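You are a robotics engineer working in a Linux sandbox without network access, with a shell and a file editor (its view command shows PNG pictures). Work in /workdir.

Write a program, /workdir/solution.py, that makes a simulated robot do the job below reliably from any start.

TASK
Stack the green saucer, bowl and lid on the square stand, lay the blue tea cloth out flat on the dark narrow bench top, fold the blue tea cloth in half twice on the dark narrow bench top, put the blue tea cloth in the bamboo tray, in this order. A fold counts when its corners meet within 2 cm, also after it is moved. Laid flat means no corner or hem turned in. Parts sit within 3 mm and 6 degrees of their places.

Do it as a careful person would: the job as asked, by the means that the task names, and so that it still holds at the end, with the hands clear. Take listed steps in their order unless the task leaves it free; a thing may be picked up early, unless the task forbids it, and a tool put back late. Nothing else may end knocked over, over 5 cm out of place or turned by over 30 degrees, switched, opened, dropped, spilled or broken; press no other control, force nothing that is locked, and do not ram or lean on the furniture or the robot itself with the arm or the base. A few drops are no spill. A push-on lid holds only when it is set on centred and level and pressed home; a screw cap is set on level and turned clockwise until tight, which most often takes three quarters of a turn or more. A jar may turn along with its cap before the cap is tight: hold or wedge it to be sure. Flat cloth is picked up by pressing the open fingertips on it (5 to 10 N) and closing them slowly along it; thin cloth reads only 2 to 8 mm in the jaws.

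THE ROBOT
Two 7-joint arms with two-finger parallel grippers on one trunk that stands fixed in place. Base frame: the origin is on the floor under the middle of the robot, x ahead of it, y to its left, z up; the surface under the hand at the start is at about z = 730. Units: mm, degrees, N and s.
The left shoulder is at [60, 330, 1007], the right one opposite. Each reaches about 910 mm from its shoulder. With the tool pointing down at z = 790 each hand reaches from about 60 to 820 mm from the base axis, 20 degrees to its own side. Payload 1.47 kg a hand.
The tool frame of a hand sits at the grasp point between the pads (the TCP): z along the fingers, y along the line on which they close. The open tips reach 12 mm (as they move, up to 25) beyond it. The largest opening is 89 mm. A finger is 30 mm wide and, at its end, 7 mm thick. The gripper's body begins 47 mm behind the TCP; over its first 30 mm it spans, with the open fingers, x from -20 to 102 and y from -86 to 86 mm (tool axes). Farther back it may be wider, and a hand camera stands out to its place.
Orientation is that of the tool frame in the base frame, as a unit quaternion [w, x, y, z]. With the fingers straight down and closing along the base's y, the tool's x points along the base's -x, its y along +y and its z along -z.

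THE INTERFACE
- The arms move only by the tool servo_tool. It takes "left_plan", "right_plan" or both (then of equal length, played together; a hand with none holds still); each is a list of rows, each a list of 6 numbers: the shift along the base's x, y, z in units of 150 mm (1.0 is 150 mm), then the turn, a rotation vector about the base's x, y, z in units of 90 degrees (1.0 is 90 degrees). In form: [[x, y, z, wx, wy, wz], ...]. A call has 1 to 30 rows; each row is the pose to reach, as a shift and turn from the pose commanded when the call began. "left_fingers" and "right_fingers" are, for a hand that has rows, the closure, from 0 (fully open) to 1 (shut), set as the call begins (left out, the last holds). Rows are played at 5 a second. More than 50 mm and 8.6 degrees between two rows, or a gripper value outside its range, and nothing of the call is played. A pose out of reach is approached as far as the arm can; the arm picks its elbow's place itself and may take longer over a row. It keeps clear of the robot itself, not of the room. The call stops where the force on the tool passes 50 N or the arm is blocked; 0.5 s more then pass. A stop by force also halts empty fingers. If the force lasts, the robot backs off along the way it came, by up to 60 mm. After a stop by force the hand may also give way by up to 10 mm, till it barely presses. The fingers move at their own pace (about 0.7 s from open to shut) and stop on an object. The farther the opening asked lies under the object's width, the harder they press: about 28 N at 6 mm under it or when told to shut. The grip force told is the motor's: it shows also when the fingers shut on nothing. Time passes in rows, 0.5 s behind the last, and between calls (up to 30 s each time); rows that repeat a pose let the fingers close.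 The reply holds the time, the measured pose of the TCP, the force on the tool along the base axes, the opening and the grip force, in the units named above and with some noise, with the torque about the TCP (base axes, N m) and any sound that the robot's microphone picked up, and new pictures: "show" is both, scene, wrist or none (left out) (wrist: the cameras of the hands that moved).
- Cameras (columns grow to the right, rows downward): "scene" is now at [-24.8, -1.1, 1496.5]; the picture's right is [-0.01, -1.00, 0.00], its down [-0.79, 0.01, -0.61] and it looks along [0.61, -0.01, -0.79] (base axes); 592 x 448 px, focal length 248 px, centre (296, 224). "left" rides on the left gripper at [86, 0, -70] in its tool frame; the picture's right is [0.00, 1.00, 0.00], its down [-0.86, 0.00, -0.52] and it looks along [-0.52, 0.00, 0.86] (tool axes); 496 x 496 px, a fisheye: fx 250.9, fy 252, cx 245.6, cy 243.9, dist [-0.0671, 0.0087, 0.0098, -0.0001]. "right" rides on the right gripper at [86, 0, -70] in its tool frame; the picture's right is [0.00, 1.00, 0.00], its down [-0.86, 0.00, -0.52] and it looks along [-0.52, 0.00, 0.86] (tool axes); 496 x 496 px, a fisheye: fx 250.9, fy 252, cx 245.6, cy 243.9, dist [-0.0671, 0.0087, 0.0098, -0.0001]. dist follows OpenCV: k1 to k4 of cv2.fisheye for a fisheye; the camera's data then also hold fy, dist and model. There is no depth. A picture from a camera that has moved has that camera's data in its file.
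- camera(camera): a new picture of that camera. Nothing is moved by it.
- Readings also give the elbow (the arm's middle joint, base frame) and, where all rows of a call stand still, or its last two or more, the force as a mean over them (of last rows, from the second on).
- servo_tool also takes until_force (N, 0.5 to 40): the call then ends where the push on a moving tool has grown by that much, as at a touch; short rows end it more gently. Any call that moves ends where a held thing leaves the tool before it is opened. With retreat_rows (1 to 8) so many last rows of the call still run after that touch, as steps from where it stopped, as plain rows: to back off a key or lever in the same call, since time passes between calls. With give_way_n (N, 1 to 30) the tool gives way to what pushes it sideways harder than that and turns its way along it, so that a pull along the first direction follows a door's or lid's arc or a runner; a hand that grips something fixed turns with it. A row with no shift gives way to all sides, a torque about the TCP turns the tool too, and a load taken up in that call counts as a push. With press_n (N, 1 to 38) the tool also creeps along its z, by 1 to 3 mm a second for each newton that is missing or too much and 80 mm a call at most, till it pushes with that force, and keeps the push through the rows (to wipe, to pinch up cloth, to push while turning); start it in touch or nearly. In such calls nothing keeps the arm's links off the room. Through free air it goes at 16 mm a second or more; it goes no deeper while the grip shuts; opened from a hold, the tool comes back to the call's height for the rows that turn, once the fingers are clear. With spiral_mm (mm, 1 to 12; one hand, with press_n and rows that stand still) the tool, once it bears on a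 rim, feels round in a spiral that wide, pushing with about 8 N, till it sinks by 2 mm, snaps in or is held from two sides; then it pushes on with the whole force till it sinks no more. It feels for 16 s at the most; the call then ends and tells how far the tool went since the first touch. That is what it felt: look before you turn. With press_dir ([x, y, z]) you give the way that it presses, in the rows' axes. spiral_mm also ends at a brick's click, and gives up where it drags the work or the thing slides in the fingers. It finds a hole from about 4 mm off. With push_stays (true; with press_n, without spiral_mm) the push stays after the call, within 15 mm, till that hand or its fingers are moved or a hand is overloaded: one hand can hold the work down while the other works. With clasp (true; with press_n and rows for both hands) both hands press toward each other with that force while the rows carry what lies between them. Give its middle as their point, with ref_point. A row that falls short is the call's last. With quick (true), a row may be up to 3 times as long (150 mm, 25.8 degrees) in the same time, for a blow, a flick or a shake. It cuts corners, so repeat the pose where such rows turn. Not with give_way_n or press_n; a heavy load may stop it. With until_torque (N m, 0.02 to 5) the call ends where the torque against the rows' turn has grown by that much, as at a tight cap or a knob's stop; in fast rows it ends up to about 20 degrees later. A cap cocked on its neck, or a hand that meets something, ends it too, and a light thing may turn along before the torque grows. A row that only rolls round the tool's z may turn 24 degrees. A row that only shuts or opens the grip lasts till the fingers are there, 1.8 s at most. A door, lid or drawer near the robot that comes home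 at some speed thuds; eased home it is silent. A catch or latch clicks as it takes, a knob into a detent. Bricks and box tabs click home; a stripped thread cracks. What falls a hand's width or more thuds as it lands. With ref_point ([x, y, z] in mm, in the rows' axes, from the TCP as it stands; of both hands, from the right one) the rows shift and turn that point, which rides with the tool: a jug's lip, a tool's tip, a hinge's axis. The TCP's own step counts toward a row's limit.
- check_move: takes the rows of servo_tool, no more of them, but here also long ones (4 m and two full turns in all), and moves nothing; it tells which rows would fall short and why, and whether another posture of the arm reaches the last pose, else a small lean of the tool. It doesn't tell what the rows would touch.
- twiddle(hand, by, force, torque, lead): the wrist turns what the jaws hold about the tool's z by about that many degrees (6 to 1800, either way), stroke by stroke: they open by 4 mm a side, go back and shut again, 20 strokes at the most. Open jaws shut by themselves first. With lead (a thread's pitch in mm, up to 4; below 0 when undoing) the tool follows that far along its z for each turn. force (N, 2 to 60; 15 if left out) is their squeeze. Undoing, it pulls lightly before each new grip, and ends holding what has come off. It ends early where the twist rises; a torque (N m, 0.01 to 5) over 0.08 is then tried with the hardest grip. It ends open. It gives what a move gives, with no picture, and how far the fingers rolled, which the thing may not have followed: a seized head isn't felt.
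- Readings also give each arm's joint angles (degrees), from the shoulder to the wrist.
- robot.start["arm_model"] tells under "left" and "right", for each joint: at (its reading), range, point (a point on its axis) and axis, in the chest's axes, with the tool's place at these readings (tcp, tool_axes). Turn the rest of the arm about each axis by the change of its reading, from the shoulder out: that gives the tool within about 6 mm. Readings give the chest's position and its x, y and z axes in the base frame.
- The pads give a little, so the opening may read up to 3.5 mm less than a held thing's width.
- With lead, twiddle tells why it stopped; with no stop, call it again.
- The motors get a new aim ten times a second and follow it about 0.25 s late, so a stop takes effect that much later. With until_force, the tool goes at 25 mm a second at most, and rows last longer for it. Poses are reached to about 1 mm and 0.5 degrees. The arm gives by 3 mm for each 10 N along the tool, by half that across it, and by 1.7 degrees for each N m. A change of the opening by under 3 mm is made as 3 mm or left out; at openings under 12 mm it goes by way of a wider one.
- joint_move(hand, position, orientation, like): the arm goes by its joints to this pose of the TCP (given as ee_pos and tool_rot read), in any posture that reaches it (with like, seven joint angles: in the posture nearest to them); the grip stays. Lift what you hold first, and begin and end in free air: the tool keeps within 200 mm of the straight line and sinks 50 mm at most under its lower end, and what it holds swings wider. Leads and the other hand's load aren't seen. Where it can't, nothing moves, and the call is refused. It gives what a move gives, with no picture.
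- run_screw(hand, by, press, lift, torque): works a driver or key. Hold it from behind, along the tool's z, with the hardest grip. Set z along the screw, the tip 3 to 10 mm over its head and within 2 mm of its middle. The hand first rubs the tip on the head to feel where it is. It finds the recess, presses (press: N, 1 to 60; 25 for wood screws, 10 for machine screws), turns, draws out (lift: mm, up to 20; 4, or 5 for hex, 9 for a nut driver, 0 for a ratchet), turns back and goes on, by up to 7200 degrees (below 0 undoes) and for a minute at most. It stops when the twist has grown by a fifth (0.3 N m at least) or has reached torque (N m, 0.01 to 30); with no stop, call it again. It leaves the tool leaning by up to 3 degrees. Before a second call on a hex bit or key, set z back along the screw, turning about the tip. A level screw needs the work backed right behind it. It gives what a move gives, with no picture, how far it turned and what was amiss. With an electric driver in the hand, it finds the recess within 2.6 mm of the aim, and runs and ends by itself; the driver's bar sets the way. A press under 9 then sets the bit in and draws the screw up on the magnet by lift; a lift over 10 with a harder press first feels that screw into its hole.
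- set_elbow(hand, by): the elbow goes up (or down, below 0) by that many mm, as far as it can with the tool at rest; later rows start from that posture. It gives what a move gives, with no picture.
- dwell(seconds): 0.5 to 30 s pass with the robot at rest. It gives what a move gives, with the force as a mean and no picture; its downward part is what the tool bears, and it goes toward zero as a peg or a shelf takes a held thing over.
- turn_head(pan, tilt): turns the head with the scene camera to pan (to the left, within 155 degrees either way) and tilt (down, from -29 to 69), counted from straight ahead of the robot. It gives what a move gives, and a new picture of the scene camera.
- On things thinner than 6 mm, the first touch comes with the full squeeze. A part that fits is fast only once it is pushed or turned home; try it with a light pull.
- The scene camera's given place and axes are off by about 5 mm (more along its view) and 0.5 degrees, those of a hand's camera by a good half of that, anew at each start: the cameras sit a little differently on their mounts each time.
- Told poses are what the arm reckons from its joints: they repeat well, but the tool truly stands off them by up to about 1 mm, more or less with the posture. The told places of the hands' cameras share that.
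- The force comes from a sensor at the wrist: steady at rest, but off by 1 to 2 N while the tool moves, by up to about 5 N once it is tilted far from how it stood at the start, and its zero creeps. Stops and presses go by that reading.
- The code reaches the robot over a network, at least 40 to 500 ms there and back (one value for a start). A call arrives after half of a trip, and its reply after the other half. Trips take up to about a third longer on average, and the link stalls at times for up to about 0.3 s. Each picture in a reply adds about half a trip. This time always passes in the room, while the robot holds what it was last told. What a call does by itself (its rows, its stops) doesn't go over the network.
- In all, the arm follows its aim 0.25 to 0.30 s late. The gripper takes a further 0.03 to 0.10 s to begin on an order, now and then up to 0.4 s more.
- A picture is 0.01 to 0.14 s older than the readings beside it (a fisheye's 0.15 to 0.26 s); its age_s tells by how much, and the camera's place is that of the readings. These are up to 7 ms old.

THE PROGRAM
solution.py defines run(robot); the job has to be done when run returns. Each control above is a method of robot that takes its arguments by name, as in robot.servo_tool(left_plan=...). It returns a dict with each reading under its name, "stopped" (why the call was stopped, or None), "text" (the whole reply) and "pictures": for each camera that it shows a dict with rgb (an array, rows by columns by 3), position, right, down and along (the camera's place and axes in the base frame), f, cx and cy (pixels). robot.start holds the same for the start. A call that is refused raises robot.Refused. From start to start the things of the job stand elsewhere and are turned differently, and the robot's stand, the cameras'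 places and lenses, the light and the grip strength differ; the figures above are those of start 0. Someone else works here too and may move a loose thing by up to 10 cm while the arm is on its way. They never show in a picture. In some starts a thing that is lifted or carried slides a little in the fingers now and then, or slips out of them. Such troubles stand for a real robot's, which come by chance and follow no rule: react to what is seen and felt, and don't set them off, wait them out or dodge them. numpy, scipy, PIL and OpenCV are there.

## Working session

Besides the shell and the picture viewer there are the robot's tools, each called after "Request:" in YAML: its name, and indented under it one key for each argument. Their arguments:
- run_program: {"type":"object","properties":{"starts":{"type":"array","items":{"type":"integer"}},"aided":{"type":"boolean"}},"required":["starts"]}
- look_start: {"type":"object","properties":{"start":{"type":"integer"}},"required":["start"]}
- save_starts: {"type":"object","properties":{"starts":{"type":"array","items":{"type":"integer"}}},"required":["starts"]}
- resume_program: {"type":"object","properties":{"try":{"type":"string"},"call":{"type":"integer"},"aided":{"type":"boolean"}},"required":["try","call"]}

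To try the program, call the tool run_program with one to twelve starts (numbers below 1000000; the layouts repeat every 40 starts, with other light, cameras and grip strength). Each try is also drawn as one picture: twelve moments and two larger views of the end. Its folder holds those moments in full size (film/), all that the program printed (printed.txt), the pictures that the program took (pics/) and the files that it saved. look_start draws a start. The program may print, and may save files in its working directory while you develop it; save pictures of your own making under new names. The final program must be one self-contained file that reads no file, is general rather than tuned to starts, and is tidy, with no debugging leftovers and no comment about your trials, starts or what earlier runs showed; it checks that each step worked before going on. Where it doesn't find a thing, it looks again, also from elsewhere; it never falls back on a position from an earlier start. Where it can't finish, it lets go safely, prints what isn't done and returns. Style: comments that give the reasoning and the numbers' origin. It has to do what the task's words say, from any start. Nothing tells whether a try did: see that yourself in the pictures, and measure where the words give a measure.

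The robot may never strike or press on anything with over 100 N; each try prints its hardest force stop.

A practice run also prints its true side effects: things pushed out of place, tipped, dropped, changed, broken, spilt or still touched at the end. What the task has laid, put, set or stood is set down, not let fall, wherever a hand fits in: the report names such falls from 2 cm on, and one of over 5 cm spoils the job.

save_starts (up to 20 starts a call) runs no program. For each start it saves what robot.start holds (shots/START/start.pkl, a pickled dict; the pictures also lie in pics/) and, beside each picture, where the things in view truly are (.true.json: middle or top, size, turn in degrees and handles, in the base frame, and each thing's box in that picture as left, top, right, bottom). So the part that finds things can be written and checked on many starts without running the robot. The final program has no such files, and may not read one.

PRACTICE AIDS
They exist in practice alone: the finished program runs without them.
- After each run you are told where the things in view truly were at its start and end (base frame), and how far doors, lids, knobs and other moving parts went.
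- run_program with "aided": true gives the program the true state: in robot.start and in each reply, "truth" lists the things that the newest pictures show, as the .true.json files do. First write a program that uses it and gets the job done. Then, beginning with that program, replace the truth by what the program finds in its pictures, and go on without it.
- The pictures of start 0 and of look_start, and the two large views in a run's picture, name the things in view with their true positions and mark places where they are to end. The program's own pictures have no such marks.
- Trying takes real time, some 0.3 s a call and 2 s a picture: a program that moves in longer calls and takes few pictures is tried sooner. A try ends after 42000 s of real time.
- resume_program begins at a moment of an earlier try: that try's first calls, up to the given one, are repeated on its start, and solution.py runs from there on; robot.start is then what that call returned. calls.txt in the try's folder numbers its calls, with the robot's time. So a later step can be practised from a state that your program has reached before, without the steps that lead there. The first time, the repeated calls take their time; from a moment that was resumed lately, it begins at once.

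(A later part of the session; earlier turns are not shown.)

```bash
cd /workdir && sed -n 1,330p solution.py
```

```text
"""Stack a tea set, then spread, fold and put away a tea cloth.

Lengths are in mm, angles in degrees and forces in N, all in the base frame.
"""
from itertools import product
from typing import NamedTuple

import cv2
import numpy as np
from scipy import ndimage
from scipy.optimize import minimize
from scipy.spatial.transform import Rotation

HANDS = ("left", "right")
OTHER = {"left": "right", "right": "left"}
SIDE = {"left": 1, "right": -1}
SHOULDER = {"left": np.array([60.0, 330.0]), "right": np.array([60.0, -330.0])}
BENCH_Z = 730.0
BENCH_DEPTH = 447.0         # from the front edge to the wall behind
MAX_GAP = 89.0
TIP = 25.0                  # nearly shut fingertips end this far beyond the TCP
CAMERA = (86.0, 0.0, -70.0)  # in the tool frame
UPRIGHT_REACH = 700.0       # from the shoulder with the tool upright: 649 of arm + 76 of wrist, less a reserve
WRIST_HEIGHT = 272.0        # from the fingertips back to the wrist's bend


class Failed(Exception):
    """A step could not be done; the message says which and why."""


def unit(angle):
    """Level unit vector at this bearing."""
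    return np.array([np.cos(np.radians(angle)), np.sin(np.radians(angle))])


def bearing(vector):
    return float(np.degrees(np.arctan2(vector[1], vector[0])))


def wrap(angle, period=360.0):
    return (angle + period / 2) % period - period / 2


def norm(vector):
    return np.linalg.norm(vector, axis=-1)


# ---------------------------------------------------------------- moving the arms

def pose(xy, z, yaw, lean=(0.0, 0.0)):
    """A hand's pose: the point between the fingertips, the yaw and the lean.

    At yaw 0 the jaws close along y and the camera is on the robot's side. Yaw
    is not wrapped, so a move turns the way that the last joint allows. Lean is
    a level vector: where the fingers point, and by how many degrees.
    """
    return np.array([xy[0], xy[1], z, yaw, lean[0], lean[1]], float)


def raised(p, by):
    return p + [0, 0, by, 0, 0, 0]


def axes_of(p):
    """The tool's axes, as columns, at this pose."""
    turn = Rotation.from_rotvec([p[5], -p[4], 0], degrees=True) * Rotation.from_euler("z", p[3], degrees=True)
    return turn.as_matrix() @ np.diag([-1.0, 1.0, -1.0])


def tcp_of(p):
    return p[:3] - TIP * axes_of(p)[:, 2]


def yaw_range(hand, xy):
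    """Yaws that the last joint allows: all but those that point the camera at the shoulder."""
    out = bearing(np.asarray(xy) - SHOULDER[hand])
    return (out + 12, out + 348) if hand == "left" else (out - 348, out - 12)


def least_lean(hand, xy, z):
    """The way out from the shoulder, and the least lean that way (below 0: inward) at which a point is reached."""
    out = np.asarray(xy) - SHOULDER[hand]
    # A raised wrist leaves less of the arm's 649 mm for the level reach.
    lost = 649 - np.sqrt(max(649 ** 2 - (z + WRIST_HEIGHT - 1007) ** 2, 0))
    missing = norm(out) + lost - UPRIGHT_REACH
    return out / norm(out), np.degrees(np.arcsin(np.clip(missing / (WRIST_HEIGHT - 25 * np.sign(missing)), -1, 0.6)))


def lean_to_reach(hand, xy, z=BENCH_Z):
    out, least = least_lean(hand, xy, z)
    return out * max(least, 0)


def within_reach(hand, p):
    """The pose, leaned outward as much more as it takes to reach it."""
    out, least = least_lean(hand, p[:2], p[2])
    return pose(p, p[2], p[3], p[4:] + out * max(least - p[4:] @ out, 0))


def short_by(gap):
    """How much less far than TIP the fingertips reach at an opening: they swing out on an arc."""
    return 13 * (gap / MAX_GAP) ** 3


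def hull(p, gap):
    """The outermost points of a hand at this pose and opening."""
    finger = gap / 2
    own = np.array([(x, side * y, z) for side in (-1, 1) for x, y, z in (
        (-15, finger + 8, 20), (15, finger + 8, 20), (0, finger + 22, -20),             # fingers
        (-20, 86, -47), (-20, 0, -47), (40, 86, -47), (102, 86, -47), (102, 0, -47),    # body
        (115, 30, -90), (-50, 30, -130))])                                              # camera, wrist
    return tcp_of(p) + own @ axes_of(p).T


def balls(hand, p, gap):
    """Middles and radii of balls that enclose a hand and its forearm. The elbow stays above the shoulder."""
    own = np.array([(0, -gap / 2, 5, 25), (0, gap / 2, 5, 25),                                # fingertips
                    (0, -20 - gap / 3, -45, 35), (0, 20 + gap / 3, -45, 35),                  # knuckles
                    (45, 0, -75, 40), (85, 0, -80, 38),                                       # camera
                    (0, 0, -100, 50), (0, 0, -150, 50), (0, 0, -200, 50), (0, 0, -247, 50)])  # wrist
    middles = tcp_of(p) + own[:, :3] @ axes_of(p).T
    forearm = np.linspace(middles[-1], (100, 270 * SIDE[hand], 1290), 8)[1:5]
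    return np.vstack([middles, forearm]), np.append(own[:, 3], [60] * len(forearm))


def apart(poses, gaps):
    """The distance between the two arms at these poses and openings."""
    (left, left_radii), (right, right_radii) = (balls(hand, poses[hand], gaps[hand]) for hand in HANDS)
    return (norm(left[:, None] - right) - left_radii[:, None] - right_radii).min()


class Arms:
    """Moves the hands through lists of poses and keeps the newest readings."""

    def __init__(self, robot):
        self.robot = robot
        self.readings = dict(robot.start)
        self.wall = np.inf      # the x that no hand may pass, once it is known
        self.at = {}
        for hand in HANDS:
            # The last joint's sign tells at which end of its range the hand starts.
            wound = self.readings[hand + "_joint angles"][6] > 0
            self.at[hand] = pose((0, 0), 0, 360.0 * SIDE[hand] * wound)
            self.sync(hand)

    def gap(self, hand):
        return self.readings[hand + "_finger_gap"]

    def push(self, hand):
        """Upward force on the tool."""
        return self.readings[hand + "_contact_force"][2]

    def axes(self, hand):
        w, x, y, z = self.readings[hand + "_tool_rot"]
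        return Rotation.from_quat([x, y, z, w]).as_matrix()

    def measured(self, hand):
        axes = self.axes(hand)
        level = axes[:2, 2]
        lean = level / max(norm(level), 1e-9) * np.degrees(np.arccos(np.clip(-axes[2, 2], -1, 1)))
        upright = Rotation.from_rotvec([lean[1], -lean[0], 0], degrees=True).inv().as_matrix() @ axes
        yaw = self.at[hand][3] + wrap(bearing(-upright[:2, 0]) - self.at[hand][3])
        tip = np.array(self.readings[hand + "_ee_pos"]) + TIP * axes[:, 2]
        return pose(tip, tip[2], yaw, lean)

    def sync(self, hand):
        self.at[hand] = self.measured(hand)

    def _rows(self, ways, step):
        """Cut the ways into rows within the limits of 50 mm and 8.6 degrees, the hands in step."""
        rows = {hand: [] for hand in ways}
        last = {hand: self.at[hand] for hand in ways}
        for targets in zip(*ways.values()):
            count = 1
            for hand, target in zip(ways, targets):
                change = target - last[hand]
                turn = abs(change[3]) + norm(change[4:])
                count = max(count, np.ceil(norm(change[:3]) / step), np.ceil(turn / 8.2))
            for hand, target in zip(ways, targets):
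                rows[hand] += list(np.linspace(last[hand], target, int(count) + 1)[1:])
                last[hand] = target
        return rows

    def _plan(self, hand, rows):
        origin, axes = tcp_of(self.at[hand]), axes_of(self.at[hand])
        return [[*((tcp_of(p) - origin) / 150).tolist(),
                 *(Rotation.from_matrix(axes_of(p) @ axes.T).as_rotvec(degrees=True) / 90).tolist()] for p in rows]

    def _hindrance(self, rows):
        """What the rows would run into, or None. The robot's own check lets a hand hit the wall or the other arm.

        A hand that is too near already may still move, as long as it gets no nearer."""
        gaps = {hand: self.gap(hand) for hand in HANDS}
        for hand in rows:
            now, *then = (hull(p, gaps[hand])[:, 0].max() for p in [self.at[hand], *rows[hand]])
            if max(then) > max(self.wall, now + 1):
                return "the wall is in the way"
        least = min(15, apart(self.at, gaps) - 3)
        if any(apart({**self.at, **dict(zip(rows, poses))}, gaps) < least for poses in zip(*rows.values())):
            return "the arms would meet"
        return None

    def reaches(self, ways, step=25):
        """Whether the robot finds these ways free of its own body, from the posture that the arms are in."""
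        return all(self.robot.check_move(**{hand + "_plan": self._plan(hand, rows[:30])})["text"] == "every row is in reach"
                   for hand, rows in self._rows(ways, step).items())

    def move(self, ways, step=40.0, gap=None, hold=0, **options):
        """Play {hand: [poses]} at `step` mm a row. Returns why it ended early, or None."""
        rows = self._rows(ways, step)
        trouble = self._hindrance(rows)
        if trouble:
            return trouble
        rows = {hand: r + r[-1:] * hold for hand, r in rows.items()}
        while any(rows.values()):
            # A rotation vector can't tell a turn of over half a circle, so long turns take more calls.
            count = min(sum(abs(p[3] - self.at[hand][3]) < 150 for p in r[:30]) for hand, r in rows.items())
            call = dict(options)
            for hand in rows:
                call[hand + "_plan"] = self._plan(hand, rows[hand][:count])
                if gap is not None:
                    call[hand + "_fingers"] = float(np.clip(1 - gap / MAX_GAP, 0, 1))
            reply = self.robot.servo_tool(**call)
            self.readings.update(reply)
            gap = None
            trouble = reply["stopped"] or ("out of reach" if "out of reach" in reply["text"] else None)
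            for hand in rows:
                self.at[hand], rows[hand] = rows[hand][count - 1], rows[hand][count:]
                if trouble or "press_n" in options:
                    self.sync(hand)
            if trouble:
                return trouble
        return None

    def go(self, hand, *poses, **options):
        return self.move({hand: list(poses)}, **options)

    def stay(self, hands, rows, **options):
        return self.move({hand: [self.at[hand]] for hand in hands}, hold=rows - 1, **options)

    def twisted(self, hand):
        """Whether the upper arm has rolled far: left to itself, the elbow wanders till a joint meets its end."""
        return abs(self.readings[hand + "_joint angles"][2]) > 70

    def settle_posture(self, hand, target):
        """Go to a pose by the joints, with the elbow up and the wrist unflipped: from there the whole bench is reached."""
        like = [20, -20, -20, 120, -10, 75, float(SIDE[hand] * target[3] - 180)]
        x, y, z, w = Rotation.from_matrix(axes_of(target)).as_quat()
        # The robot's search for a way may fail by chance. If it keeps failing, the arm works on as it is.
        for p in (raised(target, rise) for rise in (0, 2, 30, 60)):
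            try:
                self.readings.update(self.robot.joint_move(
                    hand=hand, position=tcp_of(p).tolist(), orientation=[w, x, y, z], like=like))
            except self.robot.Refused:
                continue
            self.at[hand] = p
            self.sync(hand)
            return


# ---------------------------------------------------------------- pictures

def tints(rgb):
    """Brightness, ln(R/G) and ln(B/G). Shade and exposure hardly change the two ratios."""
    r, g, b = np.moveaxis(np.log(cv2.GaussianBlur(rgb, (0, 0), 1.0) + 4), -1, 0)
    return (r + g + b) / 3, r - g, b - g


def at_height(xy, z):
    xy = np.asarray(xy, float)
    return np.concatenate([xy, np.broadcast_to(np.asarray(z, float)[..., None], xy.shape[:-1] + (1,))], -1)


def grid(centre, half, step):
    """Points in rows along x and columns along y."""
    ticks = np.arange(-round(half / step), round(half / step) + 1) * step
    return np.stack(np.meshgrid(centre[0] + ticks, centre[1] + ticks, indexing="ij"), -1)


class View:
    """One picture of a hand's camera, with the place it was taken from.

    `offset` is how far the camera sits off its told place, along its own axes.
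    """

    def __init__(self, picture, offset=(0.0, 0.0, 0.0)):
        self.picture = picture
        self.axes = np.array([picture["right"], picture["down"], picture["along"]], float)
        self.place = np.array(picture["position"], float) + np.asarray(offset) @ self.axes
        # The gripper's white body fills the foot of the picture and shows the colour cast.
        rgb = np.asarray(picture["rgb"], np.float32)
        white = np.median(rgb[440:470, 200:300].reshape(-1, 3), axis=0)
        self.rgb = rgb * (white.mean() / white)
        self.light, self.red, self.blue = tints(self.rgb)
        self.warm, self.yellow = self.red - self.blue, self.light - 2 * self.blue   # high for all wood; for bamboo
        # Edges as complex numbers: twice the normal's direction, and a size that levels off toward 1.
        # Wood's grain is mostly in the brightness, so a change of hue counts for more.
        slopes = [np.dot([1j, 1], np.stack(np.gradient(c), 1)) for c in (self.light, 2.5 * self.red, 2.5 * self.blue)]
        size = np.sqrt(sum(np.abs(s) ** 2 for s in slopes)) + 1e-6
        self.edges = sum(s ** 2 for s in slopes) / (size * (size + 0.06))

    def project(self, points):
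        """Pixels (column, row) of base-frame points, by OpenCV's fisheye model."""
        pic = self.picture
        ray = (np.asarray(points, float) - self.place) @ self.axes.T
        across = np.maximum(norm(ray[..., :2]), 1e-9)
        angle = np.arctan2(across, ray[..., 2])
        bent = np.minimum(angle, 1.3)   # the polynomial means nothing outside the picture
        scale = angle * np.polyval([*pic["dist"][::-1], 1.0], bent ** 2) / across
        return np.stack([pic["cx"] + pic["f"] * ray[..., 0] * scale, pic["cy"] + pic["fy"] * ray[..., 1] * scale], -1)

    def sample(self, image, points):
        pixels = self.project(points)
        return ndimage.map_coordinates(image, [pixels[..., 1], pixels[..., 0]], order=1)

    def sees(self, points):
        """Whether points lie within the lens's circle and above row 280, where the fingers begin."""
        pixels = self.project(points)
        return (norm(pixels - 246) < 262) & (pixels.min(-1) > 1) & (pixels[..., 0] < 494) & (pixels[..., 1] < 280)

    def support(self, outline, places):
        """How well an outline runs along the picture's edges, from -1 to 1, at each of these places."""
        points, tangents = outline
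        points = np.asarray(places, float)[..., None, :] + points
        pixels = self.project(points)
        along = (self.project(points + tangents) - pixels) @ [1, 1j]
        edges = ndimage.map_coordinates(self.edges, [pixels[..., 1], pixels[..., 0]], order=1)
        return -np.real(edges * np.conj(along / np.abs(along)) ** 2).mean(-1)

    def fit(self, outline, near, within, depth=0.0):
```

```bash
cd /workdir && sed -n 1560,1901p solution.py
```

```text
        _, place, hand, p = max(options, key=lambda option: option[0])
        self.tried.append(place)
        self.slides = 0
        self.bench.park(OTHER[hand])
        self.hands.pinch({hand: p})
        self.hands.trail(hand)
        return True

    def take_out(self, cloth):
        """Lift the cloth out of the tray by its top layer, near the corner where the hems end."""
        place = self.bench.tray.place[:2] + np.clip(cloth.middle + 30 - self.bench.tray.place[:2], -45, 45)

        def poses_at(yaw):
            return [within_reach("right", pose(place, BENCH_Z + 10, yaw))]

        self.bench.park("left")
        self.hands.pinch({"right": poses_at(self.bench.best_yaw("right", poses_at, -135, gap=PINCH_OPENING))[0]})
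        self.hands.trail("right")

    def improve(self, cloth, idle):
        """Do the next thing for a cloth that lies open, but for a pleat, wrinkles or a bent corner.

        `idle` counts the rounds that have brought nothing. Returns whether there was nothing to do."""
        right, left = self.hands.lane()
        if cloth.corners[:, 1].min() < right - 5 or cloth.corners[:, 1].max() > left + 5:
            self.fetch(cloth, -cloth.yaw)
        elif cloth.depths.min() < FLAT - 12 or cloth.corners[:, 0].min() < self.bench.edge + self.MARGIN:
            self.smooth(cloth)
        elif not cloth.is_flat() and idle % 2 and cloth.cuts().max() > 9:
            self.stroke(cloth, cloth.cuts().argmax())
        elif not cloth.is_flat() or idle < 2 and np.ptp(cloth.diagonals) > 4.5:
            self.square_up(cloth)
        else:
            heights = self.corner_heights(cloth)
            # A creased tip springs back to some 12 mm however it is pressed; 5 mm more is the measurement's error.
            if heights.max() < 17:
                return True
            self.stroke(cloth, heights.argmax())
        return False

    def spread(self):
        """Returns the cloth once it is seen to lie flat and square."""
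        least, idle = np.inf, 0
        for _ in range(80):
            cloth = self.hands.see("left")
            idle, least = 0 if cloth.flaws() < least - 4 else idle + 1, min(least, cloth.flaws())
            try:
                if outside(cloth.middle, self.bench.tray, TRAY_WIDTH) < 0:
                    self.take_out(cloth)
                elif np.abs(cloth.middle - self.middle()).max() > 60:
                    self.fetch(cloth, -cloth.yaw * cloth.lies_open())
                elif cloth.is_packet():     # its layers would only slide along together
                    self.shake_out(cloth)
                    least = np.inf
                elif cloth.lies_open() and idle < (4 if cloth.is_flat(dent=16) else 2):
                    if self.improve(cloth, idle):
                        return cloth
                elif self.relay(cloth):
                    least = np.inf
            except Disturbed as trouble:
                print(f"Spreading the cloth: {trouble}; looking again.")
                self.hands.let_go()
                self.bench.locate_tray()
        raise Failed("the cloth could not be laid flat")


# ---------------------------------------------------------------- folding and putting away

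def pad_pose(xy, z, gap, toward, lean, yaw):
    """The pose that has the edge of the lower pad at a place and height, the fingers leaning toward a bearing."""
    reach, rise = gap / 2 * unit(lean) + short_by(gap) * unit(lean - 90)
    return pose(xy + reach * unit(toward), BENCH_Z + z + rise, toward + yaw, lean * unit(toward))


class Folder:
    """Folds the flat cloth twice and puts it in the tray.

    A pinched pleat shifts two layers against each other, so once the cloth is
    doubled, it is only slid whole or taken by its faces.
    """

    HAND = "right"      # for what one hand does: the tray is on its side
    NEAREST_END = 188.0  # x: the robot keeps a finger 180 mm out from its own stand, and the finger has to pass the end

    def __init__(self, hands):
        self.hands, self.bench, self.arms = hands, hands.bench, hands.arms
        self.to_turn = 0        # degrees by which the folded cloth has still to be turned

    def persist(self, cloth, z, act, can_act, done):
        """Act on the cloth and look at it again, till it is seen to be done."""
        for _ in range(9):
            try:
                act(cloth)
            except Disturbed as trouble:
                print(f"Folding the cloth: {trouble}; looking again.")
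                self.hands.let_go()
            cloth = self.hands.see(self.HAND, BENCH_Z + z)
            if done(cloth):
                return cloth
            if not can_act(cloth):
                break
        raise Spoilt

    def first_fold(self, flat):
        return self.persist(flat, 2, self.halve, Cloth.is_flat, Cloth.is_halved)

    def second_fold(self, strip):
        return self.persist(strip, 3, self.quarter, Cloth.is_halved, Cloth.is_quartered)

    def store(self, packet):
        return self.persist(packet, 6, self.bring_to_tray, Cloth.is_packet, self.in_tray)

    def halve(self, cloth):
        """Lift the cloth by the middles of two sides, so that its own weight brings the halves together."""
        hands = self.hands
        near_right, far_right, far_left, near_left = cloth.corners
        ends = {"left": (near_left + far_left) / 2, "right": (near_right + far_right) / 2}
        across = bearing(ends["left"] - ends["right"])
        grips = {hand: end - SIDE[hand] * 20 * unit(across) for hand, end in ends.items()}
        hands.pinch({hand: within_reach(hand, pose(grips[hand], BENCH_Z, LAYING_YAW[hand] + across - 90))
                     for hand in HANDS}, cloth)
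        span, lane = norm(grips["left"] - grips["right"]), np.mean(hands.lane())
        lifted = {hand: within_reach(hand, pose((cloth.middle[0] - 30, lane + SIDE[hand] * (span / 2 - 1)),
                                                BENCH_Z + HALF + 30, LAYING_YAW[hand])) for hand in HANDS}
        hands.move({hand: [raised(self.arms.at[hand], 100), lifted[hand]] for hand in HANDS}, step=20, hold=1)
        hands.check_held(HANDS)
        # Draw the hanging halves over the front edge, and let go with the fingers trailing so that the fold lies down.
        hands.follow([(-10, 165, 0)], step=20, hold=2)
        hands.follow([(-10, 87, 0), (50, 53, 0), (110, 30, -17), (172, 13, -35)], step=20, hold=1)
        self.arms.stay(HANDS, 3, gap=27)
        hands.follow([(200, 48, -35), (170, 130, 0)], step=30)
        hands.expected = np.array([self.bench.edge + 115, lane])

    def shove(self, cloth, middle, to, by=0):
        """Bring a folded cloth's middle to a place under two pressing fingertips, square to the bench and turned so much."""
        lean = max((lean_to_reach(self.HAND, xy) for xy in (middle, to)), key=norm)
        self.hands.touch({self.HAND: pose(middle, BENCH_Z + 4, cloth.yaw - (180 if by else 270), lean)}, 70, 5, cloth)
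        self.to_turn = 0
        # In a quarter turn the cloth lags behind the fingers by some 2 degrees.
        self.hands.slide({self.HAND: to - middle}, 5, {self.HAND: 1.02 * (by - cloth.yaw)})
        self.hands.expected = np.asarray(to)

    def overhang(self, cloth, length, wanted):
        """How far a folded cloth overhangs the front edge, if it lies as wanted. Else None, after shoving it there."""
        edge = find_edge(cloth.view, self.bench.edge)
        x = max(edge - wanted, self.NEAREST_END) + length / 2
        middle = cloth.corners[1:3].mean(0) - length / 2 * unit(cloth.yaw)
        right, left = self.hands.lane()
        if self.to_turn:
            self.shove(cloth, cloth.corners.mean(0), (x, (right + left) / 2 - 10), self.to_turn)
        elif abs(middle[0] - x) > 2.5 or abs(cloth.yaw) > 3:
            self.shove(cloth, middle, (x, np.clip(middle[1], right + 90, left - 120)))
        else:
            return edge + length / 2 - middle[0]
        return None

    def take_end(self, cloth, length, overhang, aside=0):
        """Take the overhanging end by its faces, so far to the right of its middle.

        Returns the hand's pose as a function of the way from that end, its lean, and how deep the end is in the jaws."""
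        hand, hands, arms, ahead, wide = self.HAND, self.hands, self.arms, cloth.yaw, 86
        near = cloth.corners[1:3].mean(0) - length * unit(ahead) + aside * unit(ahead - 90)

        def at(along, z, lean, gap=0):
            return within_reach(hand, pad_pose(near + along * unit(ahead), z, gap, ahead, lean, -90))

        # Work near the robot's body takes the shoulder far round, so begin with the arm untwisted.
        self.bench.park(hand)
        if self.bench.travel(hand, at(-15, 60, 10, wide), z=820, gap=wide):
            raise Disturbed("the hand did not get to the front edge")
        # The lean brings one pad below the bench's top while the other is still above it. Near the robot's body
        # there is only room to lean less, to go less deep and to pass the end more closely.
        for lean, below, clear in ((28, -22, 8), (24, -22, 8), *((21, -18, clear) for clear in (8, 6.5, 5, 3.5))):
            slope, closing = np.tan(np.radians(lean)), 17 - lean / 2
            stops = [(-clear - 15, 60, lean - 5), (-clear, 10, lean - 5), (-clear, -4, lean - 5),
                     (-3 - below * slope, below, lean)]
            if arms.reaches({hand: [at(along - 1, z, tilt + 0.5, wide) for along, z, tilt in stops]
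                             + [at(overhang, closing, lean + 1)]}, step=8):
                break
        over, *down = (at(*stop, wide) for stop in stops)
        hands.move({hand: [over]}, hold=1)
        if not cloth.shows_in(self.bench.picture(hand)):
            raise Disturbed("the cloth was moved")
        arms.go(hand, *down, step=8, hold=1)
        arms.go(hand, at(overhang + 2, below, lean, wide), step=3, until_force=3)
        under = min((arms.measured(hand) - at(0, 0, lean, wide))[:2] @ unit(ahead) - 1, overhang)
        scoop = (under, below), (under + 2, 2), (overhang + 8, closing)
        hands.move({hand: [at(along, z, lean, wide) for along, z in scoop]}, step=6, hold=1)
        # The jaws are quicker than the arm: closed in one go, the lower pad would push the end over.
        for gap in np.linspace(wide, 14, 6)[1:]:
            arms.go(hand, at(overhang + 8, closing, lean, gap), gap=gap, hold=1)
        arms.stay([hand], 2, gap=0)
        hands.tighten([hand], 10)
        return at, lean, -below / unit(lean)[0]

    def quarter(self, strip):
        """Lay the strip along x with its near end over the front edge; once it lies so, carry that end to the other."""
        hand, hands = self.HAND, self.hands
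        # A left turn brings its open side from the front to the right.
        self.to_turn = 90 * (strip.widths.mean() > strip.depths.mean())
        # Both layers have to overhang by some 10 mm for a pad to get under; at 25 mm the open end droops.
        overhang = self.overhang(strip, FULL, 16)
        if overhang is None:
            return
        # The loose corners flap sooner than the folded side, so hold it nearer to them.
        at, lean, depth = self.take_end(strip, FULL, overhang, aside=20)
        # What is in the jaws lies down beyond the fingertips, and slides on by 2 mm as it falls.
        # A way down steeper than 45 degrees would roll the fold too far.
        last = FULL - depth - 2
        hands.move({hand: [at(40, 55, 0.8 * lean), at(last - 70, 55, 0), at(last, 11, -10)]}, step=11, hold=1)
        self.arms.stay([hand], 3, gap=40)
        hands.withdraw([hand])
        hands.expected = strip.corners[1:3].mean(0) - HALF / 2 * unit(strip.yaw)
        self.to_turn = 90       # that brings the first fold to the front, and the corners to the outside of the bend

    def in_tray(self, packet):
        self.bench.locate_tray()
        if outside(packet.outline, self.bench.tray, TRAY_INSIDE).max() > 1:
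            return False
        # The fingers leave a dent in the fold, and a layer that has slid shows in the outline by its whole shift.
        if not packet.is_quartered(within=13):
            raise Spoilt
        return True

    def trailing(self, xy, z, heading=-90, lean=35, gap=0):
        """The pose that draws the packet toward a heading, the fingers pointing back at it."""
        return within_reach(self.HAND, pad_pose(np.asarray(xy, float), z, gap, heading + 180, lean, -270))

    def trail_in(self):
        """Draw the hanging packet onto the bench, round a bend and over the tray's rim. Returns where the fingers end.

        Let down on the flat top, a corner that flares may be turned under; the front edge brushes it back."""
        edge, tray, (rim, left) = self.bench.edge, self.bench.tray.place[:2], self.hands.lane()
        y, last = min(rim + 220, left - 105), tray - [0, 45]      # its middle trails 45 mm behind
        # It hangs down by 120 mm, and its layers flare by up to 25.
        way = [self.trailing((edge + x, y), z, 0, lean)
               for x, z, lean in ((-35, 165, 15), (-35, 80, 15), (30, 50, 25), (90, 42, 25))]
        # It follows like a trailer whose axle is 108 mm behind the grip. The axle's bend is wider than half the
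        # packet, so that the inner side is drawn too and not pushed.
        bend = 110
        for heading in np.arange(0, -91, -10):
            axle = (tray[0] - bend, y - bend) + bend * unit(heading + 90)
            way.append(self.trailing(axle + 108 * unit(heading), 42, heading, 25))
        way += [self.trailing(last + [0, 50], 28), self.trailing(last, 16)]
        self.hands.move({self.HAND: way[:1]}, step=15, hold=2)
        self.hands.move({self.HAND: way[1:]}, step=12, hold=1)
        return last

    def bring_to_tray(self, packet):
        """Take the packet by its first fold and trail it into the tray.

        Held there, neither fold can roll, and the dragging draws all four layers straight."""
        hand, hands, bench = self.HAND, self.hands, self.bench
        if outside(packet.middle, bench.tray, TRAY_INSIDE) < 0:
            return self.shove(packet, packet.corners.mean(0), bench.tray.place[:2])
        overhang = self.overhang(packet, HALF, 20)
        if overhang is None:
            return
        at, lean, _ = self.take_end(packet, HALF, overhang)
        hands.move({hand: [at(50, 90, lean), at(100, 160, 10)]}, step=15)
        for _ in range(3):
            hands.check_held([hand])
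            last = self.trail_in()
            if shows_tray(bench.picture(hand), bench.tray):
                break
            print("The tray is no longer where it was; looking for it.")
            hands.move({hand: [self.trailing(last + [0, 30], 70), self.trailing(last + [0, 90], 170, lean=10)]}, step=15)
            bench.locate_tray()
        else:
            raise Disturbed("the tray keeps moving")
        hands.move({hand: [self.trailing(last, 16, gap=24)]}, gap=24, hold=2)
        hands.move({hand: [self.trailing(last - [0, 30], 40, gap=24), self.trailing(last, 130, lean=0, gap=24)]}, step=15)
        hands.expected = bench.tray.place[:2]


# ---------------------------------------------------------------- the job

class Job:
    """The steps in their order, and which of them are still to do."""

    STEPS = ("stack the tea set", "lay the cloth flat", "fold the cloth twice", "put the cloth in the tray")
    LANE = 298.0    # the cloth's side, and what it may lie off the middle or askew

    def __init__(self, robot):
        self.bench = Bench(robot)
        self.stacker, self.hands = Stacker(self.bench), ClothHands(self.bench)
        self.left_to_do = list(self.STEPS)
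        self.stand_was = None   # where the stand has to be put back

    def stack(self):
        self.bench.survey()
        for part in PARTS:
            self.stacker.stack(part)
        self.left_to_do = list(self.STEPS[1:])

    def make_room(self):
        missing = self.LANE - np.ptp(self.hands.lane())
        if missing > 0:
            if self.stand_was is None:
                self.stand_was = self.bench.stand.place[:2]
            self.bench.park("right")
            self.stacker.make_room(missing + 20)

    def do_cloth(self):
        for _ in range(6):
            self.left_to_do = list(self.STEPS[1:])
            self.make_room()
            folder = Folder(self.hands)
            try:
                flat = Spreader(self.hands).spread()
                self.left_to_do.pop(0)
                packet = folder.second_fold(folder.first_fold(flat))
                self.left_to_do.pop(0)
                self.bench.locate_tray()
                folder.store(packet)
                self.left_to_do.pop(0)
                return
            except Spoilt:
                print("The folds are not neat; laying the cloth flat again.")
        raise Failed("the cloth's folds did not come out neat")

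    def clear_up(self):
        """Put the stand back if it was in the way, see that the stack has held, and take the hands off the bench."""
        self.bench.park("right")
        if self.STEPS[0] not in self.left_to_do:
            self.stacker.locate_stand()
            if self.stand_was is not None and not self.stacker.push_stand(self.stand_was):
                self.left_to_do.append("put the stand back")
            if not self.stacker.centred(PARTS[-1], within=4):
                self.left_to_do.insert(0, self.STEPS[0])
        self.bench.park("left")


def run(robot):
    job = Job(robot)
    for steps in ((job.stack, job.do_cloth), (job.hands.let_go, job.clear_up)):
        try:
            for step in steps:
                step()
        except (Failed, robot.Refused) as trouble:
            print(f"Stopping: {trouble}.")
    print("Not done: " + "; ".join(job.left_to_do) + "." if job.left_to_do else "The job is done.")
```

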